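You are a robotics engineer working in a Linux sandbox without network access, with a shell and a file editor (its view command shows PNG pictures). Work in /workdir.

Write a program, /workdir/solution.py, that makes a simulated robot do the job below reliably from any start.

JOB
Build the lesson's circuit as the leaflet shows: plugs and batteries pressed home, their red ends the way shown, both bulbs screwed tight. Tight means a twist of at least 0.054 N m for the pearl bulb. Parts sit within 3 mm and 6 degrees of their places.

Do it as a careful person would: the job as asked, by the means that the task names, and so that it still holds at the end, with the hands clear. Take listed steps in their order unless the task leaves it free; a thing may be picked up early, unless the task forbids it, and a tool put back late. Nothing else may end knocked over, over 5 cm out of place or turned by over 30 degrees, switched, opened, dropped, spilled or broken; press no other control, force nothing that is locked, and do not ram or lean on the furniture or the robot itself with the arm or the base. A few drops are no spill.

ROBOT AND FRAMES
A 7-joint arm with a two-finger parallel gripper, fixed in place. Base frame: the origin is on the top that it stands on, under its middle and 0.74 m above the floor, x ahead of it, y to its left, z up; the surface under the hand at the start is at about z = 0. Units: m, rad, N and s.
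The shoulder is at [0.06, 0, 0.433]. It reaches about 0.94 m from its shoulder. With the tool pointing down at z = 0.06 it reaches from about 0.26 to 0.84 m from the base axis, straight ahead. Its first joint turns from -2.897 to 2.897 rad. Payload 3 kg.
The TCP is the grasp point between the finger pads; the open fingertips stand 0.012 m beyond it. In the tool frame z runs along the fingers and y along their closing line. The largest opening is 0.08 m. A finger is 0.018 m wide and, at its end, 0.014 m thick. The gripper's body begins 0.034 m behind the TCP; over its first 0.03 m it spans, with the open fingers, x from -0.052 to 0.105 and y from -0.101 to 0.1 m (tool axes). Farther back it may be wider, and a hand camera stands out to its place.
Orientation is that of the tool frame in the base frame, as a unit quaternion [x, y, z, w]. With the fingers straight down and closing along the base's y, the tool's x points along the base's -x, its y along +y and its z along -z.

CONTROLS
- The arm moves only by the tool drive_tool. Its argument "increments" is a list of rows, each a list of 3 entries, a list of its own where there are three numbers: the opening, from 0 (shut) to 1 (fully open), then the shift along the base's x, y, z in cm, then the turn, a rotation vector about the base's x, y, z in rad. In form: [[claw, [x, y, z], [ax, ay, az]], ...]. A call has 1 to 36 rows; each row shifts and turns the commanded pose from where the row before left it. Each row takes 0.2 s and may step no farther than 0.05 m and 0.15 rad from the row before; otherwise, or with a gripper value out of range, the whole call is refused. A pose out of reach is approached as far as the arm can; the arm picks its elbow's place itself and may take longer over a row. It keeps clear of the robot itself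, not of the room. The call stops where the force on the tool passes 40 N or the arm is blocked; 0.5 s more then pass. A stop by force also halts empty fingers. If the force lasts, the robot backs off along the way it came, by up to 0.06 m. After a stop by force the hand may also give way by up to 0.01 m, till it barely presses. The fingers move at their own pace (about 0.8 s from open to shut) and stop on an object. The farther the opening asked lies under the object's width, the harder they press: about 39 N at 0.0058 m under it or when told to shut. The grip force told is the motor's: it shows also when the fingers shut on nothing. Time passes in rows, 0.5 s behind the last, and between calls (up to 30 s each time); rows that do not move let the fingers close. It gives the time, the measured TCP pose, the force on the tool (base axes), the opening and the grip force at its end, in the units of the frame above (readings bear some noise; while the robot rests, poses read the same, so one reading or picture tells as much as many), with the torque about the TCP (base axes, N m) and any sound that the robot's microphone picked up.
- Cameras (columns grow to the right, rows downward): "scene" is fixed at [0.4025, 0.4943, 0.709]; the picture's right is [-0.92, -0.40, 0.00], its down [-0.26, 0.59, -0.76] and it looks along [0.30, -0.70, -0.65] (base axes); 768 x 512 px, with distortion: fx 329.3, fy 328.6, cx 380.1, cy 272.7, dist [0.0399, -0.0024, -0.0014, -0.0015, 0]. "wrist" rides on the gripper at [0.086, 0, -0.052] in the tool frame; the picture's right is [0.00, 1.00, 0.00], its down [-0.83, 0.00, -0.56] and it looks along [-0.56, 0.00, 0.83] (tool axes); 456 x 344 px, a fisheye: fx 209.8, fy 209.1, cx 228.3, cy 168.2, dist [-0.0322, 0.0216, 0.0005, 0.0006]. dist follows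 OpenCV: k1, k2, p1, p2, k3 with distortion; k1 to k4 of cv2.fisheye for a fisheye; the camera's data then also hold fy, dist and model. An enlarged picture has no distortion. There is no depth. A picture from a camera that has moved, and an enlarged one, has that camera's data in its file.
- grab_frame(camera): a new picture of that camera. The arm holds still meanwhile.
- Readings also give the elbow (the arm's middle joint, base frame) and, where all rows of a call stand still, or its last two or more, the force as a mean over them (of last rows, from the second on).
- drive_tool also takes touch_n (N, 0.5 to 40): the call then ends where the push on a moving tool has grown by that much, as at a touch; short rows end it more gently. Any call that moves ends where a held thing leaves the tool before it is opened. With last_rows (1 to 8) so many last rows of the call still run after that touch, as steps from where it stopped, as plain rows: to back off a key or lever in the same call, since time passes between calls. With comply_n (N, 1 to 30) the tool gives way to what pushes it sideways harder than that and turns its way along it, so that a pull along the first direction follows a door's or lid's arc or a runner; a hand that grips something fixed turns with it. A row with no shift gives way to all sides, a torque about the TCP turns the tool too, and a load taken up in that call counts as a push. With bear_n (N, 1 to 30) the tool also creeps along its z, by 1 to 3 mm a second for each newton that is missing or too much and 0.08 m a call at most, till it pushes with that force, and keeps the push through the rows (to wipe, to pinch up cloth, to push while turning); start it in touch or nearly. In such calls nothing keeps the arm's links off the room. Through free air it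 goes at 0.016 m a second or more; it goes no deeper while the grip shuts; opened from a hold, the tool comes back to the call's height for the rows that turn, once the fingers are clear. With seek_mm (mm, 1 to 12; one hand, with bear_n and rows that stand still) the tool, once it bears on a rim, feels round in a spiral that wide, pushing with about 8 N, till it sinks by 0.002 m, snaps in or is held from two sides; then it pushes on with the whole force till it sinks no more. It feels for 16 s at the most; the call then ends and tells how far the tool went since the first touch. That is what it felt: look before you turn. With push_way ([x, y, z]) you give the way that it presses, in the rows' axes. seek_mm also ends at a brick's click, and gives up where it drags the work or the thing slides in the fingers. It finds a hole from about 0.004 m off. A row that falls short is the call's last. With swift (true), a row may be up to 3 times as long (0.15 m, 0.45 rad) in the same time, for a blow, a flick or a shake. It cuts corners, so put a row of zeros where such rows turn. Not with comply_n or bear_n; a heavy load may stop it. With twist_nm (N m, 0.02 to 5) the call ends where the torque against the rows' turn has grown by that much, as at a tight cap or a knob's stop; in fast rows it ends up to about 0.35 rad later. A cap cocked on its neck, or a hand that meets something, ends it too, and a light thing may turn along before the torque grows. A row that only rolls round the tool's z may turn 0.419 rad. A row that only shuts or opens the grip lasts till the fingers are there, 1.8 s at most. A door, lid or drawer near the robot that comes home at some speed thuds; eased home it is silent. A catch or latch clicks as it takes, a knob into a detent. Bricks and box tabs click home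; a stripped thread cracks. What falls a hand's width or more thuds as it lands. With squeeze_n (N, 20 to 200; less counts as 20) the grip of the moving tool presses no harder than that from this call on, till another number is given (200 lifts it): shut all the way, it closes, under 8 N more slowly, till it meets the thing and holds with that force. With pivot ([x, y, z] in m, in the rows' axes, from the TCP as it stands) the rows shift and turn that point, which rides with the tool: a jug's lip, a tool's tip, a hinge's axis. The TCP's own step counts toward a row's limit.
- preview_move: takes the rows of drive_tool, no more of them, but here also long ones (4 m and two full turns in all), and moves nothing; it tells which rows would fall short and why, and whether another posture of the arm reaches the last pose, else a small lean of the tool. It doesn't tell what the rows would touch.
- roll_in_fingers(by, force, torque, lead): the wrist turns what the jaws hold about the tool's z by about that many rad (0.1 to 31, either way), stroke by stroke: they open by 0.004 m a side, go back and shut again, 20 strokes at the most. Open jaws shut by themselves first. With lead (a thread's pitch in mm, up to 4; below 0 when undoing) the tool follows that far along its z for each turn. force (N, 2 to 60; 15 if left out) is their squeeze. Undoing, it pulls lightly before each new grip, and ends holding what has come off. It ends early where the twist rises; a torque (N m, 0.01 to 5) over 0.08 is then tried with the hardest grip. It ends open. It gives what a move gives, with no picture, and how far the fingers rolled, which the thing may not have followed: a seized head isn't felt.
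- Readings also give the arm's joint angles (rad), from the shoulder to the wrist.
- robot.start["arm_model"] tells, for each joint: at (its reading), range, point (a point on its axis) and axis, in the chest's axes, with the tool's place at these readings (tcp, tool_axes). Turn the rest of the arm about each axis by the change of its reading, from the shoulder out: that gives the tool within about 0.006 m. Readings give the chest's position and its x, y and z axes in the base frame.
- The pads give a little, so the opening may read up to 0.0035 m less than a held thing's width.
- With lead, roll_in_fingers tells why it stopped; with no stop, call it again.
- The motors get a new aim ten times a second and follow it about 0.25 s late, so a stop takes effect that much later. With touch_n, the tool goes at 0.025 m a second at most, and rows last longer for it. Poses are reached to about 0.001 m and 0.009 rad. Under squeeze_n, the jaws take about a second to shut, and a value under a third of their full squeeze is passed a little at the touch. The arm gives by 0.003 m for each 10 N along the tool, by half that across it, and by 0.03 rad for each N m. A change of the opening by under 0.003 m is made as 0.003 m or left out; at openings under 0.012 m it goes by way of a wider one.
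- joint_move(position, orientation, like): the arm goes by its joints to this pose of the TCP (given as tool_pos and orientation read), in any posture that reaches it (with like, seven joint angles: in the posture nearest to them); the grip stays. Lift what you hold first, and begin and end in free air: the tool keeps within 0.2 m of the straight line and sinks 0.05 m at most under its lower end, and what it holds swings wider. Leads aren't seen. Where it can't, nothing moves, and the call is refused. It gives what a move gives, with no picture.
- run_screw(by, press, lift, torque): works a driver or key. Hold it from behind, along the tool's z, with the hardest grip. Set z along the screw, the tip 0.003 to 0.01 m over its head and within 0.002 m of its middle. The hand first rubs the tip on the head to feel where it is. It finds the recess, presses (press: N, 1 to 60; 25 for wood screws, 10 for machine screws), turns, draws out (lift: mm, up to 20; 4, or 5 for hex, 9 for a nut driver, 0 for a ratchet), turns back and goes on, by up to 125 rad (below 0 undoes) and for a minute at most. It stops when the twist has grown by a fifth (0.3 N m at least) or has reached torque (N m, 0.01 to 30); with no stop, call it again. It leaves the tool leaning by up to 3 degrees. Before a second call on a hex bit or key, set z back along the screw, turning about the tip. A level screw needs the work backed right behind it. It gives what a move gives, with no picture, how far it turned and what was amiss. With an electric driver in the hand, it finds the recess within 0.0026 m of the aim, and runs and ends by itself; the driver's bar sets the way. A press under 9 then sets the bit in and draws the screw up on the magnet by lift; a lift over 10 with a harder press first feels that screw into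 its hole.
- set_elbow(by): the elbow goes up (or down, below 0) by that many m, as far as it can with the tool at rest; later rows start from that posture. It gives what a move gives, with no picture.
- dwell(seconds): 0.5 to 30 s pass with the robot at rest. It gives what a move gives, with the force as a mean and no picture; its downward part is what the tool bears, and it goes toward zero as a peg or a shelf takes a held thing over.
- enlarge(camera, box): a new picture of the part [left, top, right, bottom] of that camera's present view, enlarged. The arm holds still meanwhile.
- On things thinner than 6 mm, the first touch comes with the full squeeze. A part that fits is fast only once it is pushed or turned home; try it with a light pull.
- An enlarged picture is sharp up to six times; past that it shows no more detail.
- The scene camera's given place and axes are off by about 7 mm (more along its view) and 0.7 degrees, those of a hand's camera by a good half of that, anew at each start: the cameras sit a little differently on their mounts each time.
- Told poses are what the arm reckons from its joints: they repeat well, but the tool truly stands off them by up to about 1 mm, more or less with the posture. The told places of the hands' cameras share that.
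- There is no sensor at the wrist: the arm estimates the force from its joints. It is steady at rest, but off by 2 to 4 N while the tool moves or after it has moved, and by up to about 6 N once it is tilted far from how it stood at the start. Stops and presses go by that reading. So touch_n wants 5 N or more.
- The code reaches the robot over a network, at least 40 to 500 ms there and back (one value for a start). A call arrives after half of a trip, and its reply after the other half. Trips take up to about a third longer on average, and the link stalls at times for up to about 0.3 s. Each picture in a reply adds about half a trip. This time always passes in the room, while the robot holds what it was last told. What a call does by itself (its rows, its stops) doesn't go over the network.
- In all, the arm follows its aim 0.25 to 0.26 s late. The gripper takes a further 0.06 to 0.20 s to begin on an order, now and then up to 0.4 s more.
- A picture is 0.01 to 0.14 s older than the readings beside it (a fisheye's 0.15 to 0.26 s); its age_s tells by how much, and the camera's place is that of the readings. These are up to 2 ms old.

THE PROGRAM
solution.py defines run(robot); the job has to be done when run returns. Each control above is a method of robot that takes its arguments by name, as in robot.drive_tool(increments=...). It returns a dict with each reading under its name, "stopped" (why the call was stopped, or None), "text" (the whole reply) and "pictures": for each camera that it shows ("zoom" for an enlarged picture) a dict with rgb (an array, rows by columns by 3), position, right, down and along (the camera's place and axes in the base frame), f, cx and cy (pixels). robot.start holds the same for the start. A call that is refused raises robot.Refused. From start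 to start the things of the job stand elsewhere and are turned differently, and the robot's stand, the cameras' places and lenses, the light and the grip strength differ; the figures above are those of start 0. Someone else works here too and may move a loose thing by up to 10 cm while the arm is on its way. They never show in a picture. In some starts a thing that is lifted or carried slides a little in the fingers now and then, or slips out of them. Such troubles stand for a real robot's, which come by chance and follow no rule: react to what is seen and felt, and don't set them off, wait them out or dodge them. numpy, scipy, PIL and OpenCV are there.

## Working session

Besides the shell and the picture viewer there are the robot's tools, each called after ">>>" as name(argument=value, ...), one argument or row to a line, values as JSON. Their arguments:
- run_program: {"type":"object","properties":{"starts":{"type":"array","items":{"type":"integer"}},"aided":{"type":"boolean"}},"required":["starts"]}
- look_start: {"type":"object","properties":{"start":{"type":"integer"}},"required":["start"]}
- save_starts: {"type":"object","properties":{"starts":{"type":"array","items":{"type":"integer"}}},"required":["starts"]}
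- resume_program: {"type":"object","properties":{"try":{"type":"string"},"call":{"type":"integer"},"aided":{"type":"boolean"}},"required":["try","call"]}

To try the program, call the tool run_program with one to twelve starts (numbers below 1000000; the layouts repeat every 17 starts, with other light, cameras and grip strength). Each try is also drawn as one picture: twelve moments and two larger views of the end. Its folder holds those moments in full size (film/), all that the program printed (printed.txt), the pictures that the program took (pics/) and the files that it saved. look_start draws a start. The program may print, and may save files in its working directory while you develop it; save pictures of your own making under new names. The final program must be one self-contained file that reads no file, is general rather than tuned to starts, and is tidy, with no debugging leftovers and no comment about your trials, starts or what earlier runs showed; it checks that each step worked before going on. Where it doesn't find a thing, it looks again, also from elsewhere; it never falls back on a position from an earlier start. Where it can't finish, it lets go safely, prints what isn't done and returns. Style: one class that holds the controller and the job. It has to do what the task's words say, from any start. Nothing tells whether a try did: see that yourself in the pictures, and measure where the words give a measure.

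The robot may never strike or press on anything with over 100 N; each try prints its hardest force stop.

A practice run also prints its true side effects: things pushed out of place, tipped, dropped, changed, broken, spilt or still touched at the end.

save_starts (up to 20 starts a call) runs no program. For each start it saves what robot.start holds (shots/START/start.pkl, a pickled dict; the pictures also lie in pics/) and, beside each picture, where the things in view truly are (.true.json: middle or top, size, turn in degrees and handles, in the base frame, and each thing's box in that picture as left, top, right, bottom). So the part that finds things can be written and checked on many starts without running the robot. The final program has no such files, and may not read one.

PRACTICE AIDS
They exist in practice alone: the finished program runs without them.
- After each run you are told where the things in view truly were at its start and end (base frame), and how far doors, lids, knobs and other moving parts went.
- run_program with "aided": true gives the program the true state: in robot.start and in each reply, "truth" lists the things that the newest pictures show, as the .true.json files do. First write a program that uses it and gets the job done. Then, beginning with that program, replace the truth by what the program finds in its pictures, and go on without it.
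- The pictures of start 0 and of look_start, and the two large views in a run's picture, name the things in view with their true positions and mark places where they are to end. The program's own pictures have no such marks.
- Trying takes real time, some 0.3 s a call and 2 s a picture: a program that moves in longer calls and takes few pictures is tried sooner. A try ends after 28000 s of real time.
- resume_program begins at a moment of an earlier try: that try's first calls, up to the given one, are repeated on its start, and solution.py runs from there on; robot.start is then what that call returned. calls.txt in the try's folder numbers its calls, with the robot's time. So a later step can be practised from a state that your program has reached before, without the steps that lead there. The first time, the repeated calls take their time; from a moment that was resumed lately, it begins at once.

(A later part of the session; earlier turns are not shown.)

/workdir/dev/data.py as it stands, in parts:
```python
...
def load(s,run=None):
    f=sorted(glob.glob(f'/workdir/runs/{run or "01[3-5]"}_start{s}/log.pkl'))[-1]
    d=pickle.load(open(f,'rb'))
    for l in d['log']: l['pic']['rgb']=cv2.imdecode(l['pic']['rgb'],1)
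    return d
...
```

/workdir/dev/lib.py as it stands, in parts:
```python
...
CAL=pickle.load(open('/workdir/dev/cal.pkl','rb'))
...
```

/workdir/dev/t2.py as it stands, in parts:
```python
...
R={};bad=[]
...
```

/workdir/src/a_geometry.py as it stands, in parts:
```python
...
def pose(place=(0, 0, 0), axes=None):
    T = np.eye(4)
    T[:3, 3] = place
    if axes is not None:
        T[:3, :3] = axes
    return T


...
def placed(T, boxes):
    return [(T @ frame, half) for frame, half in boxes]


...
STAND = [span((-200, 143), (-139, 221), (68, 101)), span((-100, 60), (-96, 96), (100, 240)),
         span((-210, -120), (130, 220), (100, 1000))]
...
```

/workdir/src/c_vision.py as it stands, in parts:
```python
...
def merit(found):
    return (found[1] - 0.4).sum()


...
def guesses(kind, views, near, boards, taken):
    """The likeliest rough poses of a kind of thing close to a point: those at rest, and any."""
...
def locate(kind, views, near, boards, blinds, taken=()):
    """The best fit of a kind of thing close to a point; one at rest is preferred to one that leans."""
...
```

```bash
cd /workdir && cat src/c_vision.py
```

```text
# ---------------------------------------------------------------- pictures

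def lens_pixels(lens, points):
    """Pixels in a camera's plain picture of points given in its own frame."""
    matrix = np.array([[lens['f'], 0, lens['cx']], [0, lens.get('fy', lens['f']), lens['cy']], [0, 0, 1]])
    bend = cv2.fisheye.projectPoints if lens.get('model') == 'fisheye' else cv2.projectPoints
    pixels = bend(points.reshape(-1, 1, 3), np.zeros(3), np.zeros(3), matrix, lens.get('dist', np.zeros(4)))[0]
    return pixels.reshape(-1, 2)


def camera_pose(picture):
    axes = np.column_stack([picture[name] for name in ('right', 'down', 'along')])
    return pose(picture['position'], Rotation.from_matrix(axes).as_matrix())


def as_view(picture, gain, fix, blinds):
    """An enlarged picture, with its colours balanced and its camera's place corrected."""
    image = cv2.GaussianBlur(picture['rgb'].astype(np.float32) * np.float32(gain), (0, 0), 0.7)
    return SimpleNamespace(image=image, eye=camera_pose(picture) @ fix, focal=picture['f'], blinds=blinds,
                           centre=np.array([picture['cx'], picture['cy']]) - 0.5)


def project(view, points):
    local = (points - view.eye[:3, 3]) @ view.eye[:3, :3]
    return local[..., :2] / np.maximum(local[..., 2:], MM) * view.focal + view.centre


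def on_level(view, pixels, height):
    """The points of the given height that the pixels show."""
    pixels = np.asarray(pixels, float)
    rays = np.concatenate([(pixels - view.centre) / view.focal, np.ones_like(pixels[..., :1])], -1) @ view.eye[:3, :3].T
    return view.eye[:3, 3] + rays * (height - view.eye[2, 3]) / np.minimum(rays[..., 2:], -0.05)


def inside(view, pixels, margin=3):
    return ((pixels > margin) & (pixels < np.array(view.image.shape[1::-1]) - 1 - margin)).all(-1)


def sample(image, pixels):
    return cv2.remap(image, pixels.astype(np.float32), None, cv2.INTER_LINEAR, borderMode=cv2.BORDER_REPLICATE)


def from_above(view, frame, reach, height, cell=MM):
    """The level of the given height as seen in the view: its colours, its points, and which of them are in view."""
    x, y = np.meshgrid(np.arange(-reach[0], reach[0], cell), np.arange(-reach[1], reach[1], cell))
    points = apply(frame, np.dstack([x, y, 0 * x]))
    points[..., 2] = height
    pixels = project(view, points)
    return sample(view.image, pixels), points, inside(view, pixels)


def tints(colours):
    red, green, blue = colours[..., 0], colours[..., 1], colours[..., 2]
    total = red + green + blue + 0.12
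    return (red - blue) / total, (2 * green - red - blue) / (1.73 * total), np.log(total)


def likeness(tint, paint):
    """From 0 to 1: how well the tints go with the paint."""
    (a, b, level), (u, v, pale, deep, dark, bright) = tint, np.moveaxis(paint, -1, 0)
    share = np.clip((a * u + b * v) / (u * u + v * v), pale, deep)
    off = ((a - share * u) ** 2 + (b - share * v) ** 2) / 0.03 ** 2 + ((level - np.clip(level, dark, bright)) / 0.2) ** 2
    return 1 / (1 + off * off / 4)


def blobs(mask, smallest, largest):
    """The pixels, as column and row, of each connected patch whose area lies within the limits."""
    count, labels, stats, _ = cv2.connectedComponentsWithStats(mask.astype(np.uint8))
    return [np.argwhere(labels == k)[:, ::-1] for k in range(1, count) if smallest <= stats[k, 4] <= largest]


# ---------------------------------------------------------------- fitting shapes to pictures

def outline(model, T, eye, blinds=()):
    """Points on the edges of the model that the eye sees, their outward normals and the paints within them."""
    own = apply(inverse(T), eye)
    ahead = unit(-own)
    right = unit(np.cross(ahead, np.eye(3)[np.argmin(np.abs(ahead))]))
    basis = np.array([right, np.cross(ahead, right)])
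    rows = [model.marks[np.einsum('ni,ni->n', unit(own - model.marks[:, :3]), model.marks[:, 6:9]) > 0.2]]
    for solid in model.solids:
        rays = solid.points - own
        seen = rays @ basis.T * np.linalg.norm(own) / np.maximum(rays @ ahead, MM)[:, None]
        hull = cv2.convexHull(seen.astype(np.float32) * 1000, clockwise=True, returnPoints=False)[:, 0]
        points, ways = along(np.c_[seen, solid.points][hull], model.spacing)
        rows.append(np.c_[points[:, 2:], ways[:, 2:], np.zeros((len(ways), 3)), np.tile(solid.paint, (len(ways), 1))])
    rows = np.vstack(rows)
    points = apply(T, rows[:, :3])
    normals = unit(np.cross(points - eye, rows[:, 3:6] @ T[:3, :3].T))
    clear = ~hidden(points, eye, *stacked(placed(T, model.cores) + list(blinds)))
    return points[clear], normals[clear], rows[clear, 9:].astype(np.float32)


def find_edges(view, model, T, reach, blinds):
    """For each point of the model's outline, the offset to the likeliest edge in the view and its quality."""
    points, normals, paints = outline(model, T, view.eye[:3, 3], view.blinds + blinds)
    shown = inside(view, project(view, points))
    points, normals, paints = points[shown], normals[shown], paints[shown]
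    if not len(points):
        return points, normals, np.zeros(0), np.zeros(0), np.zeros(0)
    pixel = (points - view.eye[:3, 3]) @ view.eye[:3, 2] / view.focal
    step = np.maximum(0.8 * pixel, reach / 10)
    count = int(2 * reach / step.min()) + 5
    offsets = step[:, None] * np.arange(-count, count + 1)
    colours = sample(view.image, project(view, points[:, None] + offsets[..., None] * normals[:, None]))
    like = likeness(tints(colours), paints[:, None])
    slope = np.linalg.norm(colours[:, 2:] - colours[:, :-2], axis=-1) / (colours.mean((1, 2)) + 0.2)[:, None]
    before, here, after = slope[:, 1:-3], slope[:, 2:-2], slope[:, 3:-1]
    offsets = offsets[:, 3:-3] + step[:, None] * np.clip((after - before) / (4 * here - 2 * after - 2 * before + 1e-6), -1, 1)
    within, beyond = np.maximum(like[:, :-6], like[:, 1:-5]), np.minimum(like[:, 6:], like[:, 5:-1])
    quality = (here >= np.maximum(before, after)) * here ** 2 / (here ** 2 + 0.06 ** 2) * (0.3 + 0.7 * within)
    merit = quality * (1.4 - beyond) * here ** 0.3 * np.exp(-0.5 * (offsets / np.maximum(reach, step[:, None])) ** 2)
    best = np.arange(len(points)), merit.argmax(1)
    return points, normals, offsets[best], quality[best], pixel


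def fit(model, T, views, reaches, slack, axes=np.eye(3), blinds=(), expected=None, calibrate=False):
    """Moves the pose till the model's edges lie on the views' edges; returns it and each edge point's support.

    The slack is the spread, along and about the axes, round the expected pose. Several views may each be off a
    little. With calibrate, the error that their cameras have in common is found and taken out of them.
    """
    expected = T if expected is None else expected
    wobble = 0.5 * MM if len(views) > 1 else 1e-6
    prior = np.diag(1 / np.r_[slack, np.repeat([0.01, 0.02] if calibrate else [1e-6, 1e-6], 3), [wobble] * 3 * len(views)])
    prior[:6, :6] = prior[:6, :6] @ np.kron(np.eye(2), axes.T)
    shifts = np.zeros((len(views), 3))
    for reach in np.multiply(reaches, MM):
        found = []
        for k, view in enumerate(views):
            seen, R = moved(T, shifts[k]), view.eye[:3, :3]
            points, normals, offsets, qualities, pixel = find_edges(view, model, seen, reach, list(blinds))
            rows = np.c_[normals, np.cross(points - seen[:3, 3], normals), -normals @ R,
                         np.cross(normals, points - view.eye[:3, 3]) @ R, np.kron(np.eye(len(views))[k], normals)]
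            found.append((rows, offsets, qualities, 0.2 * MM + 0.6 * pixel))
        rows, offsets, qualities, spreads = map(np.concatenate, zip(*found))
        pull = prior @ np.r_[difference(expected, T), np.zeros(6), -shifts.ravel()]
        step = np.zeros(len(prior))
        for width in (1.0, 0.6, 0.3):
            scale = np.maximum(spreads, width * reach)
            weights = np.sqrt(qualities) / (1 + ((offsets - rows @ step) / scale) ** 2) / (2 * scale)
            system = np.vstack([rows * weights[:, None], prior])
            step = np.linalg.solve(system.T @ system, system.T @ np.r_[offsets * weights, pull])
        T, shifts = nudged(T, step[:6]), shifts + step[12:].reshape(-1, 3)
        for view in views if calibrate else ():
            view.eye = view.eye @ nudged(np.eye(4), step[6:12])
    return T, qualities * np.exp(-0.5 * ((offsets - rows @ step) / (1.5 * spreads)) ** 2)


def merit(found):
    return (found[1] - 0.4).sum()


def agreement(found):
    return found[1].sum() / max(len(found[1]), 40)


LOOSE = (0.02, 0.02, 0.02, 0.5, 0.5, 0.5)
RESTING = (0.02, 0.02, 0.7 * MM, 0.004, 0.004, 0.5)


# ---------------------------------------------------------------- finding things

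def spot_panel(view):
    """The panel's rough pose from the pattern of its brass rings, or None."""
    middle = on_level(view, np.array(view.image.shape[1::-1]) / 2, PANEL_TOP)
    colours, points, shown = from_above(view, pose(middle), (0.35, 0.35), PANEL_TOP)
    blueness = np.log(colours[..., 2] + 0.05) - np.log(colours[..., :2].mean(-1) + 0.05)
    brass = cv2.GaussianBlur(blueness, (0, 0), 7) - cv2.GaussianBlur(blueness, (0, 0), 2.5)
    spots = points[shown & (brass > 0.05) & (brass == ndimage.maximum_filter(brass, 25))]
    spots = spots[:, 0] + 1j * spots[:, 1]
    rings = (RINGS[:, 0] + 1j * RINGS[:, 1]) * MM
    best = (0, None, None)
    for first, second in itertools.permutations(spots, 2):
        if abs(abs(second - first) - 2 * PIN_OFFSET * MM) < 3 * MM:
            trials = first + (second - first) / abs(second - first) * (rings - rings[::2, None])
            misses = np.abs(trials[..., None] - spots)
            votes = np.exp(-(misses.min(2) / 0.008) ** 2).sum(1)
            if votes.max() > best[0]:
                best = (votes.max(), misses[votes.argmax()].min(1) < 0.01, spots[misses[votes.argmax()].argmin(1)])
    votes, good, found = best
    if votes < 15:
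        return None
    yaw = np.angle(np.vdot(rings[good] - rings[good].mean(), found[good] - found[good].mean()))
    place = found[good].mean() - rings[good].mean() * np.exp(1j * yaw)
    return flat(place.real, place.imag, 0, yaw)


def edge_maps(view, tolerance):
    """For each of eight directions, how sharp an edge across it lies within the tolerance; stacked one below another."""
    level = cv2.blur(view.image.mean(2), (15, 15)) + 0.2
    dx, dy = (cv2.Sobel(view.image, -1, *order, scale=0.2) for order in ((1, 0), (0, 1)))
    xx, xy, yy = (cv2.blur((a * b).sum(2), (3, 3)) / level ** 2 for a, b in ((dx, dx), (dx, dy), (dy, dy)))
    size = 2 * int(tolerance) + 1
    window = cv2.getStructuringElement(cv2.MORPH_ELLIPSE, (size, size))
    maps = []
    for angle in np.arange(8, dtype=np.float32) * np.float32(np.pi / 4):
        across = (xx - yy) * np.cos(angle) + 2 * xy * np.sin(angle)
        sharp = np.maximum(across / (xx + yy + 0.07 ** 2), 0) ** 2
        maps.append(cv2.blur(cv2.dilate(sharp, window), (size, size)))
    return np.vstack(maps)


def ground(points, boards):
    """The height of the table or the board under each point."""
    heights = np.zeros(np.shape(points)[:-1])
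    for board in boards:
        over = (np.abs(apply(inverse(board.pose), points)[..., :2]) < board.kind.boxes[0][1][:2]).all(-1)
        heights = np.where(over, board.kind.top, heights)
    return heights


def settled(kind, T, boards):
    """The nearest pose in which the thing rests on what is under it."""
    def tip(rest):
        return np.arccos(np.clip(T[2, :3] @ rest[0], -1, 1)) - rest[1] * DEG
    rest = min(kind.rests, key=lambda rest: abs(tip(rest)))
    axes = turn(unit(np.cross(T[:3, :3] @ rest[0], Z)), tip(rest)) @ T[:3, :3]
    return pose((*T[:2, 3], ground(T[:3, 3], boards) + rest[2] * MM), axes)


def guesses(kind, views, near, boards, taken):
    """The likeliest rough poses of a kind of thing close to a point: those at rest, and any."""
    steps = np.arange(-24, 25, 3) * MM
    lifts = np.tile([0, 11 * MM, -9 * MM], len(steps) ** 2)
    places = np.array([(near[0] + x, near[1] + y, 0) for x in steps for y in steps]).repeat(3, 0)
    places[:, 2] = ground(places, boards) + kind.rests[0][2] * MM + lifts
    free = np.all([places[:, 2] > 5 * MM] + [np.linalg.norm(places - other, axis=1) > 0.013 for other in taken], 0)
    places, lifts = places[free], lifts[free]
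    scores = np.zeros((len(kind.attitudes), len(places)))
    paints = np.array([solid.paint for solid in kind.rough.solids])
    for view in views:
        eye, down = view.eye[:3, 3], np.array([0, len(view.image)])
        depth, depths = (near - eye) @ view.eye[:3, 2], (places - eye) @ view.eye[:3, 2]
        edges, tint = edge_maps(view, 1.5 * MM * view.focal / depth), tints(view.image)
        colours = np.vstack([cv2.blur(likeness(tint, paint), (5, 5)) for paint in paints])
        middles, scales = project(view, places)[:, None], (depth / depths)[:, None, None]
        for k, attitude in enumerate(kind.attitudes):
            points, normals, within = outline(kind.rough, pose(near, attitude), eye)
            pixels = project(view, points)
            outward = project(view, points + 2.5 * MM * normals) - pixels
            at = middles + (pixels - project(view, near)) * scales
            direction = np.round(np.arctan2(outward[:, 1], outward[:, 0]) / (np.pi / 8))[:, None] % 8 * down
            layer = np.abs(within[:, None] - paints).sum(2).argmin(1)[:, None] * down
            score = (sample(edges, at + direction) + 0.6 * sample(colours, at + (layer - outward))
                     - 0.3 * sample(colours, at + (layer + outward)))
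            scores[k] += (score * inside(view, at)).mean(1)
    level = np.array([np.allclose(settled(kind, pose(axes=R), [])[:3, :3], R, atol=0.01) for R in kind.attitudes])
    return [[pose(places[table[k].argmax()], kind.attitudes[k]) for k in np.argsort(-table.max(1))[:4]]
            for table in (scores * level[:, None] * (lifts == 0), scores)]


def locate(kind, views, near, boards, blinds, taken=()):
    """The best fit of a kind of thing close to a point; one at rest is preferred to one that leans."""
    def refine(model, T, reaches, resting):
        start = settled(kind, T, boards) if resting else T
        return fit(model, start, views, reaches, RESTING if resting else LOOSE, blinds=blinds)

    def afloat(found):
        corners = apply(found[0], kind.shape.solids[0].points)
        return (corners[:, 2] - ground(corners, boards)).min() > -4 * MM or kind.shape.solids[0].points[:, 2].min() > -9 * MM

    best = []
    for resting, starts in zip((True, False), guesses(kind, views, near, boards, taken)):
        rough = sorted((refine(kind.rough, T, (3, 2, 1.5, 1), resting) for T in starts), key=merit)
        starts = [T @ twin for T, _ in rough[-1:] for twin in kind.twins] + [T for T, _ in best]
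        best.append(max((refine(kind.shape, T, (2, 1.2, 0.8, 0.5), resting) for T in starts), key=merit))
    return best[1] if merit(best[1]) > merit(best[0]) + 0.12 * abs(merit(best[0])) + 4 else best[0]


def spot_racks(view, frame):
    """Rough poses of the wooden rectangles that the view shows whole."""
    colours, points, shown = from_above(view, frame, (0.3, 0.3), RACK_TOP, 2 * MM)
    wood = cv2.morphologyEx((shown & (likeness(tints(colours), PAINTS['wood']) > 0.5)).astype(np.uint8),
                            cv2.MORPH_OPEN, np.ones((4, 4)))
    found = []
    for blob in blobs(wood, 7000, 16000):
        corners = cv2.boxPoints(cv2.minAreaRect(points[blob[:, 1], blob[:, 0], :2].astype(np.float32)))
        short, long = sorted(np.diff(corners[:3], axis=0), key=np.linalg.norm)
        if np.allclose(np.linalg.norm([short, long], axis=1), (0.2, 0.26), atol=0.025):
            found.append(flat(*corners.mean(0), 0, np.arctan2(short[1], short[0])))
    return found


def spot_leaflet(view, panel):
    """The pose of the leaflet's foot behind the panel: the nearest long line at which the table turns into paper."""
    best = (0.0, None)
    for yaw in np.arange(-15, 15.1, 0.5) * DEG:
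        colours, _, shown = from_above(view, panel @ flat(0, 0.19, 0, yaw), (0.08, 0.07), 0)
        level = np.log(colours.sum(2) + 0.12)
        rise = np.percentile((level[4:] - level[:-4]) * (shown[4:] & shown[:-4]), 30, axis=1)
        rows = np.nonzero(rise > max(0.6 * rise.max(), best[0]))[0]
        if len(rows):
            best = (rise.max(), panel @ flat(0, 0.19, 0, yaw) @ flat(0, rows[0] * MM - 0.069, 0))
    return best[1]


def strangers(view, frame, reach, boards, blinds):
    """What stands out from the table and the boards: a mask of small things, one of bulky ones, and their points."""
    def disk(size):
        return cv2.getStructuringElement(cv2.MORPH_ELLIPSE, (size, size))

    def tidy(mask, *steps):
        for operation, size in steps:
            mask = cv2.morphologyEx(mask.astype(np.uint8), operation, disk(size))
        return mask > 0

    colours, points, shown = from_above(view, frame, reach, RACK_TOP, 2 * MM)
    shown &= ~hidden(points.reshape(-1, 3), view.eye[:3, 3], *stacked(view.blinds + blinds)).reshape(shown.shape)
    tint, heights = tints(colours), ground(points, boards)
    like = {name: likeness(tint, paint) > 0.5 for name, paint in PAINTS.items()}
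    vivid = shown & np.any([like[name] for name in ('blue', 'navy', 'green', 'yellow', 'orange', 'red')], 0) & ~like['wood']
    neutral = shown & (np.hypot(tint[0], tint[1]) < 0.07)
    rim = tidy(heights > 0, (cv2.MORPH_GRADIENT, 5))
    dark = neutral & (cv2.morphologyEx(tint[2], cv2.MORPH_BLACKHAT, disk(25)) > 0.5) & (tint[2] < 0.1)
    pale = neutral & (cv2.morphologyEx(tint[2], cv2.MORPH_TOPHAT, disk(17)) > 0.12)
    bulky = np.zeros_like(vivid)
    for blob in blobs(tidy(vivid, (cv2.MORPH_CLOSE, 3), (cv2.MORPH_OPEN, 3)), 1400, np.inf):
        bulky[blob[:, 1], blob[:, 0]] = True
    mask = vivid | dark | (pale & (heights < PANEL_TOP)) | (neutral & (heights == RACK_TOP) & ~rim)
    return tidy(mask & ~tidy(bulky, (cv2.MORPH_DILATE, 5)), (cv2.MORPH_CLOSE, 3), (cv2.MORPH_OPEN, 4)), bulky, points
```

```bash
cd /workdir && cat src/d_motion.py stage/data_head.py stage/data_tail.py dev/data.py dev/lib.py dev/t1.py dev/t2.py
```

```text
    # ------------------------------------------------------------ talking to the robot

    def call(self, control, **arguments):
        """Runs a control and notes the readings; a held part that has left the fingers is a setback."""
        reply = getattr(self.robot, control)(**arguments)
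        if 'tool_pos' in reply:
            self.note(reply)
        return reply

    def note(self, reply):
        self.tool = pose(reply['tool_pos'], Rotation.from_quat(reply['orientation']).as_matrix())
        self.joints = np.array(reply['joint angles'])
        self.gap = reply['finger_gap']
        self.force = np.array(reply.get('mean force', reply['force']))
        self.heard += str(reply.get('heard') or '')

    def drive(self, waypoints, step=0.02, **options):
        """Straight lines through the poses. True unless the robot stopped on the way."""
        rows = []
        for target in waypoints:
            change = difference(target, self.aim)
            count = int(max(1, np.ceil(np.linalg.norm(change[:3]) / step), np.ceil(np.linalg.norm(change[3:]) / 0.1)))
            change /= count
            rows += [[self.claw, (change[:3] * 100).tolist(), change[3:].tolist()]] * count
            self.aim = target
        for first in range(0, len(rows), 36):
            reply = self.call('drive_tool', increments=rows[first:first + 36], **options)
            if reply['stopped'] or 'short' in reply['text']:
                self.aim = self.tool
                return False
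        return True

    def set_opening(self, opening, **options):
        self.claw = float(np.clip(opening / FULL_OPENING, 0, 1))
        self.drive([self.aim], **options)

    # ------------------------------------------------------------ moving through free air

    def room(self, without=None, aloft=False):
        """Everything known to be in the way, as stacked boxes; aloft, a floor covers all that is low."""
        boxes = STAND + [span((-2000, 2000), (-2000, 2000), (-100, TRAVEL_FLOOR / MM if aloft else 0)),
                         (pose(self.scene_eye), np.full(3, 0.05))]
        if self.panel is not None:
            boxes += placed(self.panel, SURROUNDINGS) + placed(self.leaflet, LEAFLET_BOXES)
        if not aloft:
            boxes += placed(self.panel, PANEL_BOXES) + self.clutter
            for rack in self.racks:
                boxes += placed(rack.pose, rack.boxes)
            for part in self.parts:
                if part is not without and part is not self.held:
                    boxes += placed(part.pose, part.kind.boxes)
        return stacked(boxes)

    def air_gaps(self, joints, room):
        """Least gap of arm, hand and held part at each of the postures."""
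        boxes = HAND_BODY + fingers(self.gap)
        if self.held:
            boxes = boxes + placed(self.in_hand, self.held.kind.boxes)
        return np.minimum(arm_gaps(joints, room), box_gaps(link_frames(joints)[:, 7], boxes, room).min(1))

    def route(self, goal):
        """Postures from here to the goal, with clear straight joint moves between them."""
        room = self.room(aloft=True)
        nodes = [self.joints, goal]
        needed = min(0.02, self.air_gaps(np.array(nodes), room).min() - 2 * MM)
        for end in nodes[:2]:
            tool = link_frames(end)[7]
            outward = unit((tool[:3, 3] - SHOULDER) * [1, 1, 0])
            for shift in (0.06 * Z, 0.14 * Z, 0.08 * (Z + outward), 0.08 * (Z - outward)):
                nodes.append(nearest_posture(moved(tool, shift), end))
            nodes.append(np.array([np.arctan2(outward[1], outward[0]), -0.3, 0, 2.5, 0, 0.95, end[6]]))
        nodes = [q for q in nodes if q is not None]
        for extra in (0, 30, 80):
            for _ in range(extra):
                mix = nodes[0] + (goal - nodes[0]) * self.random.random() + self.random.normal(0, 0.4, 7)
                nodes.append(np.clip(mix, *JOINT_RANGE.T))
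            nodes = nodes[:2] + [q for q, gap in zip(nodes[2:], self.air_gaps(np.array(nodes[2:]), room)) if gap > needed]
            queue, reached = [(0.0, 0.0, (0,))], set()
            while queue:
                _, length, path = heapq.heappop(queue)
                here = nodes[path[-1]]
                if path[-1] in reached:
                    continue
                if len(path) > 1:
                    before = nodes[path[-2]]
                    samples = np.linspace(before, here, 3 + int(np.linalg.norm(here - before) / 0.04))
                    if self.air_gaps(samples, room).min() < needed:
                        continue
                if path[-1] == 1:
                    return [nodes[k] for k in path[1:]]
                reached.add(path[-1])
                for k, node in enumerate(nodes):
                    if k not in reached:
                        further = length + 0.3 + np.linalg.norm(node - here)
                        heapq.heappush(queue, (further + np.linalg.norm(goal - node), further, path + (k,)))
        raise RuntimeError('no clear way for the arm')

    def swing(self, goal, splits=3):
        """One straight joint move; if the robot refuses it, its halves."""
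        start, tool = self.joints, link_frames(goal)[7]
        if np.abs(goal - start).max() < 1.5 or not splits:
            try:
                reply = self.call('joint_move', position=tool[:3, 3].tolist(), like=goal.tolist(),
                                  orientation=Rotation.from_matrix(tool[:3, :3]).as_quat().tolist())
            except self.robot.Refused:
                if not splits:
                    raise RuntimeError('the robot refused a move') from None
            else:
                self.aim = self.tool if reply['stopped'] else tool
                if reply['stopped']:
                    raise RuntimeError('a move was stopped: ' + reply['stopped'])
                return
        self.swing((start + goal) / 2, splits - 1)
        self.swing(goal, splits - 1)

    def travel(self, goal):
        for joints in self.route(goal):
            self.swing(joints, 4)

    def best_posture(self, tool, room, needed):
        """The easiest clear posture for the tool's pose, with its cost; (None, inf) if there is none."""
        found = postures(tool)
        if len(found):
            costs = strain(found) + 0.02 * ((found - self.joints) ** 2).sum(1)
            order = np.argsort(costs)
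            for some in (order[:6], order[6:]):
                if len(some):
                    gaps = arm_gaps(found[some], room)
                    total = np.where(gaps > needed, costs[some] + 3 * np.exp(-(gaps - needed) / 0.008), np.inf)
                    if total.min() < costs[some[0]] + 1 or (len(some) != 6 and np.isfinite(total.min())):
                        return found[some[np.argmin(total)]], total.min()
        return None, np.inf

TRAVEL_FLOOR = 0.085
DOWNWARD = np.diag([-1.0, 1.0, -1.0])
SURROUNDINGS = [span((-2000, 2000), (340, 1000), (0, 2000)), span((760, 1000), (-2000, 2000), (0, 2000)), span((560, 760), (170, 340), (0, 600))]
LEAFLET_BOXES = [(pose((0, 0.004, 0.130), turn(X, -36 * DEG)), np.array([0.21, 0.008, 0.168]))]
PANEL_BOXES = [span((-160, 160), (-120, 120), (0, 26))]

def lens_pixels(lens, points):
    """Pixels in a camera's plain picture of points given in its own frame."""
    matrix = np.array([[lens['f'], 0, lens['cx']], [0, lens.get('fy', lens['f']), lens['cy']], [0, 0, 1]])
    project = cv2.fisheye.projectPoints if lens.get('model') == 'fisheye' else cv2.projectPoints
    return project(points.reshape(-1, 1, 3), np.zeros(3), np.zeros(3), matrix, lens.get('dist', np.zeros(4)))[0].reshape(-1, 2)

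def camera_pose(picture):
    axes = Rotation.from_matrix(np.column_stack([picture[k] for k in ('right', 'down', 'along')])).as_matrix()
    return pose(picture['position'], axes)

class CircuitBuilder:
    def __init__(self, robot):
        self.robot = robot
        self.random = np.random.default_rng(1)
        self.heard = ''
        self.note(robot.start)
        self.aim, self.claw = self.tool, 1.0
        self.lens = robot.start['pictures']['wrist']
        self.mount = inverse(self.tool) @ camera_pose(self.lens)
        self.scene_eye = robot.start['pictures']['scene']['position']
        self.panel = self.leaflet = self.held = None
        self.racks, self.parts, self.clutter = [], [], []
        self.log = []

    def view(self, point, radius, tag='', camera='wrist'):
        lens = self.robot.start['pictures'][camera]
        eye = self.tool @ self.mount if camera == 'wrist' else camera_pose(lens)
        local = apply(inverse(eye), point)
        middle = lens_pixels(lens, local)[0]
        half = lens['f'] * np.arctan2(radius, np.linalg.norm(local)) * np.array([1 if camera == 'wrist' else 1.5, 1])
        size = np.array(lens['rgb'].shape[1::-1])
        half = np.minimum(half, size / 2)
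        middle = np.clip(middle, half, size - half)
        reply = self.call('enlarge', camera=camera, box=np.r_[middle - half, middle + half].round().astype(int).tolist())
        pic = dict(reply['pictures']['zoom'])
        pic['rgb'] = cv2.imencode('.png', pic['rgb'])[1]
        self.log.append(dict(tag=tag, pic=pic, tool=self.tool, gap=self.gap, point=np.array(point), radius=radius, truth=reply.get('truth'), camera=camera, joints=self.joints))

    def vantage(self, point, radius, distance, slants, others=(), spin=None):
        room = self.room(aloft=True)
        count = 3000
        spread = np.arctan2(radius, distance)
        lean = Rotation.from_rotvec(self.random.normal(0, 0.25, (count, 3)) * [1, 1, 0])
        axes = (lean * Rotation.from_rotvec(self.random.uniform(-np.pi, np.pi, (count, 1)) * Z)).as_matrix() @ DOWNWARD
        leeway = max(0.0, 28 * DEG - spread) * self.random.uniform(-1, 1, (count, 2))
        rays = np.einsum('nij,nj->ni', axes, unit(np.column_stack([-np.tan(18 * DEG + leeway[:, 0]), np.tan(leeway[:, 1]), np.ones(count)])))
        places = point - distance * rays - axes @ self.mount[:3, 3]
        slant = np.arccos(-rays[:, 2]) / DEG
        good = (slant >= slants[0]) & (slant <= slants[1]) & (places[:, 2] > TRAVEL_FLOOR + 0.03)
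        for other in others:
            good &= rays @ other < np.cos(1.2 * slants[0] * DEG)
        turned = Rotation.from_matrix(axes @ self.tool[:3, :3].T).magnitude()
        effort = np.linalg.norm(places - self.tool[:3, 3], axis=1) * 3 + 0.3 * turned + lean.magnitude()
        if spin is not None:
            effort = effort + 3 * (1 - axes[:, :, 0] @ spin)
        options = []
        for k in sorted(np.nonzero(good)[0], key=effort.__getitem__)[:300]:
            tool = pose(places[k], axes[k])
            if box_gaps([tool], HAND_BODY + fingers(self.gap), room).min() < 0.02 or hidden(point[None], (tool @ self.mount)[:3, 3], *self.room())[0]:
                continue
            joints, cost = self.best_posture(tool, room, 0.03)
            if joints is not None:
                options.append((cost + effort[k], joints, rays[k]))
                if len(options) == 12:
                    break
        if not options:
            raise RuntimeError('no place to look from')
        _, joints, ray = min(options, key=lambda option: option[0])
        self.travel(joints)
        self.call('dwell', seconds=0.5)
        return ray

def run(robot):
    import pickle, time
    b = CircuitBuilder(robot)
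    truth = robot.start['truth']
    p = [t for t in truth if t['name'] == 'circuit panel'][0]
    panel = flat(*p['centre'][:2], 0, p['yaw'] * DEG)
    b.view(panel[:3, 3], 0.3, 'scene', 'scene')
    b.drive([moved(b.aim, (0.42 - b.aim[2, 3]) * Z)], step=0.045)
    b.panel, b.leaflet = panel, panel @ flat(0, 0.235, 0)
    try:
        for az in (-0.3, 0.5):
            tool = flat(0, 0, 0, az) @ pose((0.44, 0, 0.42), turn(Y, 10 * DEG) @ DOWNWARD)
            b.travel(b.best_posture(tool, b.room(aloft=True), 0.02)[0])
            b.call('dwell', seconds=0.5)
            b.view(apply(flat(0, 0, 0, az), (0.38, 0, 0.026)), 0.24, 'lookout')
        middle = apply(panel, (0, 0, 0.026))
        for k, (d, sl, sp) in enumerate([(0.33, (0, 15), -90), (0.2, (20, 35), -90), (0.2, (15, 35), 0), (0.3, (15, 35), 60), (0.2, (15, 35), -180), (0.3, (15, 35), 140)]):
            b.vantage(middle, 0.17, d, sl, spin=panel[:3, :3] @ turn(Z, sp * DEG) @ X)
            b.view(middle, 0.17 if d > 0.25 else 0.13, 'panel')
        for x in (-0.1, 0.1):
            tool = panel @ pose((x, 0.05, 0.27), turn(X, 10 * DEG) @ turn(Z, 90 * DEG) @ DOWNWARD)
            q = b.best_posture(tool, b.room(aloft=True), 0.02)[0]
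            if q is not None:
                b.travel(q); b.call('dwell', seconds=0.5)
                b.view(apply(panel, (0, 0.17, 0.03)), 0.2, 'leaflet')
        b.view(apply(panel, (0, 0.2, 0.05)), 0.1, 'leaflet')
        for side in (-1, 1):
            rays = []
            for n in range(2):
                c = apply(panel, (side * 0.34, 0, 0.02))
                rays.append(b.vantage(c, 0.2, 0.42, (0, 25) if n == 0 else (18, 35), rays))
                b.view(c, 0.22, 'zone')
                if n == 0:
                    for dx, dy in itertools.product((-0.09, 0.09), (-0.11, 0.11)):
                        b.view(apply(panel, (side * 0.35 + dx, dy, 0.02)), 0.135, 'tile')
        things = [t for t in truth if not t['name'].startswith('circuit')]
        things.sort(key=lambda t: apply(inverse(panel), t['centre'])[0])
        for t in things:
            rays = []
            for n in range(2):
                c = np.array(t['centre']) + b.random.normal(0, 0.004, 3)
                rays.append(b.vantage(c, 0.05, 0.22, (22, 40), rays))
                b.view(c, 0.055, 'part')
                b.log[-1]['thing'] = t
    except RuntimeError as e:
        print('ERR', e)
    pickle.dump(dict(log=b.log, truth=truth, panel=panel), open('log.pkl', 'wb'))
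    print('done', len(b.log), 'cpu', time.process_time())
import pickle,glob,cv2,numpy as np
from PIL import Image
def load(s,run=None):
    f=sorted(glob.glob(f'/workdir/runs/{run or "01[3-5]"}_start{s}/log.pkl'))[-1]
    d=pickle.load(open(f,'rb'))
    for l in d['log']: l['pic']['rgb']=cv2.imdecode(l['pic']['rgb'],1)
    return d
def sheet(ims,out,cols,w=None):
    ims=[np.asarray(i).astype(np.uint8) for i in ims]
    if w: ims=[cv2.resize(i,(w,int(w*i.shape[0]/i.shape[1])),interpolation=cv2.INTER_AREA) for i in ims]
    W=max(i.shape[1] for i in ims);H=max(i.shape[0] for i in ims)
    o=np.zeros((H*((len(ims)+cols-1)//cols),W*cols,3),np.uint8)
    for k,i in enumerate(ims): o[H*(k//cols):H*(k//cols)+i.shape[0],W*(k%cols):W*(k%cols)+i.shape[1]]=i if i.ndim==3 else i[...,None]
    Image.fromarray(o).save('/workdir/pics/'+out)
from data import *
import time
exec(''.join(open('/workdir/src/'+f).read()+'\n' for f in ('a_geometry.py','b_models.py','c_vision.py')))
np.set_printoptions(precision=2,suppress=True,linewidth=170)
def V(l,gain=1/255,fix=np.eye(4)): return as_view(l['pic'],gain,fix,placed(l['tool'],HAND_BODY+fingers(l['gap'])))
def tags(d,t): return [l for l in d['log'] if l['tag']==t]
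def draw(view,model,T,blinds=(),k=2,im=None):
    if im is None: im=cv2.resize(np.clip(view.image*255,0,255).astype(np.uint8),None,fx=k,fy=k,interpolation=cv2.INTER_CUBIC)
    p,n,_=outline(model,T,view.eye[:3,3],view.blinds+list(blinds))
    for a,b in zip((project(view,p)+.5)*k-.5,(project(view,p+n*.0007)+.5)*k-.5):
        if np.abs(a).max()<5000: cv2.line(im,tuple((a*16).astype(int)),tuple((b*16).astype(int)),(0,255,255),1,cv2.LINE_AA,4)
    return im
CAL=pickle.load(open('/workdir/dev/cal.pkl','rb'))
def KIND(t): return [k for k in KINDS if k.name in t['name']][0]
def pairs(s):
    d=load(s);g,f,P=CAL[s];L=tags(d,'part');out={}
    for l in L: out.setdefault(tuple(l['thing']['centre']),[]).append(l)
    return [(ls[0]['thing'],ls[0]['point'],[V(l,g,f) for l in ls]) for ls in out.values() if len(ls)==2]
from lib import *
out={};ims=[]
for s in range(17):
    d=load(s);P=d['panel'];t=time.time()
    c=V(tags(d,'panel')[0]); T=spot_panel(c)
    gain=.7/np.median(from_above(c,T,(.14,.06),PANEL_TOP)[0].reshape(-1,3),0)/255
    vs=[V(l,gain) for l in tags(d,'panel')]
    e0=vs[0].eye
    T,q=fit(PANEL.shape,T,vs,[6,5,4,3,2,1,.7,.5],[1,1,.0002,.0003,.0003,1],calibrate=True)
    fix=inverse(e0)@vs[0].eye
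    B=[SimpleNamespace(kind=PANEL,pose=T)];o=[]
    Zs=[V(l,gain,fix) for l in tags(d,'zone')]
    for side,zs in ((-1,Zs[:2]),(1,Zs[2:])):
        for R in spot_racks(zs[0],T@flat(side*.34,0,0)):
            F=[(k,fit(k.shape,R@spun(Z,a),zs[:1],(4,3,2,1,.7),RESTING)) for k in RACKS for a in (0,np.pi)]
            k,f=max(F,key=lambda x:merit(x[1])); B.append(SimpleNamespace(kind=k,pose=f[0]))
            o.append((RACKS.index(k),np.round(sorted(merit(x[1]) for x in F)[::-1]).tolist(),round(f[0][2,3]*1000,1),round(difference(f[0],T)[5]/DEG)))
    L=[spot_leaflet(v,T) for v in (vs[0],V(tags(d,'leaflet')[0],gain,fix))]
    print(s,difference(T,P)[:2]*1000,'fix',difference(fix,np.eye(4))*1000,o,[None if l is None else (round(apply(inverse(T),l[:3,3])[1]*1000),round(difference(l,T)[5]/DEG)) for l in L])
    out[s]=(gain,fix,T,B,L[1])
pickle.dump(out,open('cal.pkl','wb'))
from lib import *
import sys
from multiprocessing import Pool
def one(s):
    R={};bad=[];Q=[]
    for t,p,vs in pairs(s):
        k=KIND(t)
        bl=STAND+([(pose(np.r_[t['centre'][:2],.010]),np.array([.035,.035,.010]))] if t['centre'][2]>.0245 else [])
        T,q=locate(k,vs,guesses(k,vs,p,[]),bl)
        zs=np.vstack([x.points for x in k.shape.solids])[:,2];c=apply(T,(0,0,(zs.max()+zs.min())/2))
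        e=np.linalg.norm(c-t['centre'])*1000; tilt=np.degrees(np.arccos(T[2,2]))
        yaw=(np.degrees(np.arctan2(T[1,0],T[0,0]))-t['yaw']+180)%360-180
        R[s,tuple(t['centre'])]=(t,T,q.mean(),e,(c-t['centre'])*1000,yaw)
        if e>3.5 or (abs(tilt-t['tilt'])>6 and k is not BATTERY) or q.mean()<.45:
            print(s,k.name,'%.1f/%.2f (%d,%d)'%(e,q.mean(),tilt,t['tilt']))
            bad+=[draw(v,k.shape,T,bl,1)[60:396,60:396] for v in vs]
    return R,bad
R={};bad=[]
for r,b in Pool(2).map(one,range(17)): R.update(r);bad+=b
pickle.dump(R,open('fits.pkl','wb'))
for k in KINDS:
    L=[r for r in R.values() if KIND(r[0]) is k and r[3]<3.5]
    print(k.name,'q',np.percentile([r[2] for r in L],[0,10,50]),'err',np.mean([r[4] for r in L],0),np.std([r[4] for r in L],0), np.round([r[5] for r in L]) if k in (DIODE,BUZZER,BATTERY) else '')
if bad: sheet(bad[:24],'a.png',6,300)
```

```bash
cd /workdir/dev && sed -i 's/RACKS.index(k)/int(k is RACKS[1])/' t1.py && time OMP_NUM_THREADS=1 python t1.py; python - <<'E'
import pickle
d=pickle.load(open('/workdir/runs/013_start0/log.pkl','rb'))
for t in d['truth']: print({k:v for k,v in t.items() if k not in('box',)})
E
```

```text
0 [-0.23 -1.25] fix [ 0.37 -1.06 -2.63  0.44 -1.59  5.86] [(0, [79.0, 79.0, 78.0, 69.0], np.float64(0.0), 1), (1, [88.0, 53.0, 28.0, 28.0], np.float64(-0.2), 1)] [(157, 1), (158, 1)]
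1 [-0.27 -0.47] fix [-1.24  0.22 -7.87  4.5   2.35  1.03] [(1, [70.0, 60.0, 55.0, 54.0], np.float64(0.1), 3), (1, [66.0, 49.0, 21.0, 21.0], np.float64(-0.1), 2)] [(149, 1), (149, 1)]
2 [-0.6  -0.86] fix [-3.47 -1.46  3.18  4.64 -2.39  2.55] [(0, [79.0, 79.0, 71.0, 65.0], np.float64(-0.3), -179), (1, [104.0, 54.0, 44.0, 44.0], np.float64(-0.1), 1)] [(143, 0), (142, 0)]
3 [ 1.18 -0.65] fix [-1.62 -0.9   4.54  0.21 -1.09  2.71] [(0, [67.0, 67.0, 65.0, 54.0], np.float64(0.1), -174), (1, [92.0, 35.0, 32.0, 31.0], np.float64(-0.4), 6)] [(182, 4), (183, 4)]
4 [-0.2   0.38] fix [-1.15  0.16 -5.11  5.66 -0.97  2.15] [(0, [79.0, 79.0, 72.0, 56.0], np.float64(-0.1), 180), (1, [76.0, 26.0, 25.0, 21.0], np.float64(-0.3), 1)] [(158, 0), (158, 0)]
5 [-1.31 -0.32] fix [-1.32 -0.26  5.49 -2.33  7.07 -5.96] [(1, [80.0, 71.0, 71.0, 64.0], np.float64(-0.0), 1), (1, [80.0, 47.0, 30.0, 30.0], np.float64(-0.1), 1)] [(143, 0), (143, 1)]
6 [0.11 1.87] fix [-4.21 -1.46  0.2   7.97 -2.1  -4.83] [(1, [76.0, 66.0, 64.0, 44.0], np.float64(0.5), -3), (1, [107.0, 54.0, 47.0, 47.0], np.float64(-0.2), -7)] [(205, -3), (206, -3)]
7 [ 0.39 -0.81] fix [-3.21 -0.61 -3.14 13.09 -9.33  4.72] [(0, [89.0, 88.0, 81.0, 60.0], np.float64(-0.1), -177), (1, [87.0, 30.0, 28.0, 27.0], np.float64(-0.4), -10)] [(178, 1), (178, 1)]
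8 [-0.35 -0.19] fix [-0.51  1.41  5.12 -4.95 -9.29  6.84] [(1, [72.0, 72.0, 71.0, 50.0], np.float64(-0.2), 0), (1, [101.0, 46.0, 35.0, 35.0], np.float64(-0.1), 0)] [(172, -1), (172, 0)]
9 [-0.01 -0.11] fix [ 1.32  3.45 -5.7   5.26  0.72 -4.2 ] [(1, [76.0, 60.0, 60.0, 49.0], np.float64(-0.0), -2), (1, [100.0, 54.0, 39.0, 39.0], np.float64(-0.2), -2)] [(144, -2), (144, -2)]
10 [ 1.21 -0.4 ] fix [-0.91  2.24 -4.07  3.24 -0.06 -5.63] [(1, [70.0, 66.0, 66.0, 50.0], np.float64(0.2), 6), (1, [81.0, 44.0, 25.0, 25.0], np.float64(-0.1), 6)] [(165, 5), (166, 5)]
11 [-1.18 -0.39] fix [ 5.04  0.86  9.69  1.09 -0.97  3.44] [(1, [76.0, 67.0, 66.0, 50.0], np.float64(-0.1), 0), (1, [102.0, 47.0, 39.0, 39.0], np.float64(-0.3), 0)] [(152, 0), (151, 0)]
12 [-0.82 -0.15] fix [-2.65 -2.29  2.38  6.09  3.19 -5.08] [(0, [98.0, 98.0, 80.0, 72.0], np.float64(-0.1), -4), (1, [86.0, 48.0, 39.0, 38.0], np.float64(-0.3), -8)] [(151, -4), (151, -4)]
13 [0.74 0.47] fix [ 1.66  1.11  3.5   3.67 -6.54 -4.27] [(1, [95.0, 77.0, 77.0, 59.0], np.float64(0.1), -1), (1, [87.0, 29.0, 28.0, 25.0], np.float64(-0.6), 1)] [(143, -1), (144, -2)]
14 [-0.13  0.09] fix [ 0.72 -2.33  3.28  6.48  9.58  9.44] [(1, [70.0, 51.0, 50.0, 49.0], np.float64(0.0), 5), (1, [95.0, 48.0, 30.0, 30.0], np.float64(-0.3), 5)] [(171, 6), (170, 6)]
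15 [0.37 0.69] fix [ 2.23  1.66 -0.76 -5.16 -6.13  3.05] [(1, [80.0, 72.0, 72.0, 62.0], np.float64(-0.1), 0), (1, [112.0, 50.0, 47.0, 47.0], np.float64(-0.6), 0)] [(172, 1), (171, 1)]
16 [ 0.09 -0.97] fix [ -0.83  -3.08  -0.53   2.98 -10.15  -1.74] [(1, [90.0, 74.0, 72.0, 57.0], np.float64(0.2), 2), (1, [77.0, 50.0, 38.0, 38.0], np.float64(0.0), 2)] [(150, 1), (150, 1)]
{'name': 'circuit panel', 'centre': [0.369, -0.079, 0.021], 'size': [0.32, 0.24, 0.042], 'yaw': -136.0, 'tilt': 0, 'foot_top_z': [0.0, 0.042]}
{'name': 'push switch plug', 'centre': [0.561, 0.066, 0.029], 'size': [0.054, 0.022, 0.044], 'yaw': -135.0, 'tilt': 0, 'foot_top_z': [0.007, 0.051]}
{'name': 'fuse plug', 'centre': [0.581, 0.177, 0.025], 'size': [0.054, 0.022, 0.035], 'yaw': -135.0, 'tilt': 0, 'foot_top_z': [0.007, 0.042]}
{'name': 'link plug', 'centre': [0.472, 0.156, 0.025], 'size': [0.054, 0.022, 0.035], 'yaw': -135.0, 'tilt': 0, 'foot_top_z': [0.007, 0.042]}
{'name': 'white lamp plug', 'centre': [0.216, -0.279, 0.03], 'size': [0.054, 0.022, 0.045], 'yaw': -135.0, 'tilt': 0, 'foot_top_z': [0.007, 0.052]}
{'name': 'yellow lamp plug', 'centre': [0.127, -0.189, 0.03], 'size': [0.054, 0.022, 0.045], 'yaw': -135.0, 'tilt': 0, 'foot_top_z': [0.007, 0.052]}
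{'name': 'resistor plug', 'centre': [0.674, 0.21, 0.011], 'size': [0.054, 0.022, 0.035], 'yaw': -176.0, 'tilt': 90, 'foot_top_z': [0.0, 0.022]}
{'name': 'diode plug', 'centre': [0.516, 0.112, 0.03], 'size': [0.054, 0.022, 0.046], 'yaw': -135.0, 'tilt': 0, 'foot_top_z': [0.007, 0.053]}
{'name': 'link plug', 'centre': [0.608, 0.283, 0.011], 'size': [0.054, 0.022, 0.035], 'yaw': -141.0, 'tilt': 90, 'foot_top_z': [0.0, 0.022]}
{'name': 'resistor plug', 'centre': [0.752, 0.145, 0.011], 'size': [0.054, 0.022, 0.035], 'yaw': -66.0, 'tilt': 90, 'foot_top_z': [0.0, 0.022]}
{'name': 'buzzer plug', 'centre': [0.171, -0.233, 0.028], 'size': [0.054, 0.022, 0.042], 'yaw': -135.0, 'tilt': 0, 'foot_top_z': [0.007, 0.049]}
{'name': 'link plug', 'centre': [0.671, 0.087, 0.025], 'size': [0.054, 0.022, 0.035], 'yaw': -135.0, 'tilt': 0, 'foot_top_z': [0.007, 0.042]}
{'name': 'pearl bulb', 'centre': [0.006, -0.298, 0.007], 'size': [0.017, 0.017, 0.028], 'yaw': -22.0, 'tilt': 79, 'foot_top_z': [-0.006, 0.02]}
{'name': 'pearl bulb', 'centre': [0.067, -0.368, 0.007], 'size': [0.017, 0.017, 0.028], 'yaw': -140.0, 'tilt': 79, 'foot_top_z': [-0.005, 0.019]}
{'name': 'battery', 'centre': [0.151, -0.344, 0.029], 'size': [0.05, 0.014, 0.014], 'yaw': -135.0, 'tilt': 0, 'foot_top_z': [0.022, 0.037]}
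{'name': 'battery', 'centre': [0.228, -0.356, 0.029], 'size': [0.05, 0.014, 0.014], 'yaw': -135.0, 'tilt': 0, 'foot_top_z': [0.022, 0.037]}
real	0m15.816s
user	0m15.315s
sys	0m0.428s
```

```bash
cd /workdir/dev && python - <<'E'
import re
s=open('t1.py').read()
s=s.replace("""            k,f=max(F,key=lambda x:merit(x[1])); B""","""            k,f=max(F[:2] if side<0 else F[2:],key=lambda x:merit(x[1])); B""")
open('t1.py','w').write(s)
s=open('lib.py').read()
s=s.replace("g,f,P=CAL[s];","g,f=CAL[s][:2];")
open('lib.py','w').write(s)
s=open('t2.py').read()
s=s.replace("""        bl=STAND+([(pose(np.r_[t['centre'][:2],.010]),np.array([.035,.035,.010]))] if t['centre'][2]>.0245 else [])
        T,q=locate(k,vs,guesses(k,vs,p,[]),bl)""","""        B=CAL[s][3];bl=STAND+[b for o in B for b in placed(o.pose,[(f,h-.0015) for f,h in o.kind.boxes])]
        t0=time.process_time();T,q=locate(k,vs,p,B,bl);t0=time.process_time()-t0""")
s=s.replace("yaw)\n        if","yaw,t0)\n        if")
s+="print('time',np.mean([r[6] for r in R.values()]))\n"
open('t2.py','w').write(s)
E
export OMP_NUM_THREADS=1; python t1.py >/dev/null; time python t2.py
```

```text
5 link 3.7/0.78 (0,0)
14 bulb 20.8/0.69 (78,79)
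11 fuse 13.7/0.64 (179,0)
push switch q [0.66 0.66 0.71] err [ 0.03  0.1  -0.76] [0.77 0.79 0.14] 
fuse q [0.51 0.58 0.61] err [-0.04 -0.08 -0.75] [0.78 0.78 0.31] 
link q [0.62 0.66 0.76] err [ 0.04 -0.08 -1.18] [0.7  0.77 0.7 ] 
white lamp q [0.69 0.73 0.81] err [ 0.11  0.   -1.  ] [0.59 0.71 0.27] 
yellow lamp q [0.57 0.62 0.7 ] err [-0.43  0.12 -1.1 ] [0.54 0.69 0.18] 
resistor q [0.64 0.7  0.77] err [-0.   -0.05 -0.95] [0.7  0.77 0.43] 
diode q [0.49 0.52 0.56] err [-0.01 -0.16 -0.71] [0.63 0.77 0.13] [-0. -0. -0. -0.  0.  0.  0. -0. -0.  0.  0. -1.  1.  0. -0. -0. -0.]
buzzer q [0.66 0.68 0.72] err [-0.09 -0.14 -0.47] [0.5  0.68 0.14] [-0.  0. -0. -0.  0.  0. -0. -0.  0. -0.  0.  0. -0. -1. -0.]
bulb q [0.62 0.7  0.78] err [-0.01 -0.28  0.11] [0.72 0.53 0.13] 
battery q [0.6  0.62 0.67] err [-0.25 -0.74 -0.31] [0.7  0.7  0.63] [ 1. -0.  0. -0.  2. -1.  1. -0.  1.  0. -3. -0. -1. -0. -3. -0. -0. -0. -0.  0. -0. -0.  0.  0. -3.  0. -1. -0. -1. -0. -2. -4.]
time 0.8467430785942623
real	1m48.311s
user	3m31.549s
sys	0m0.662s
```

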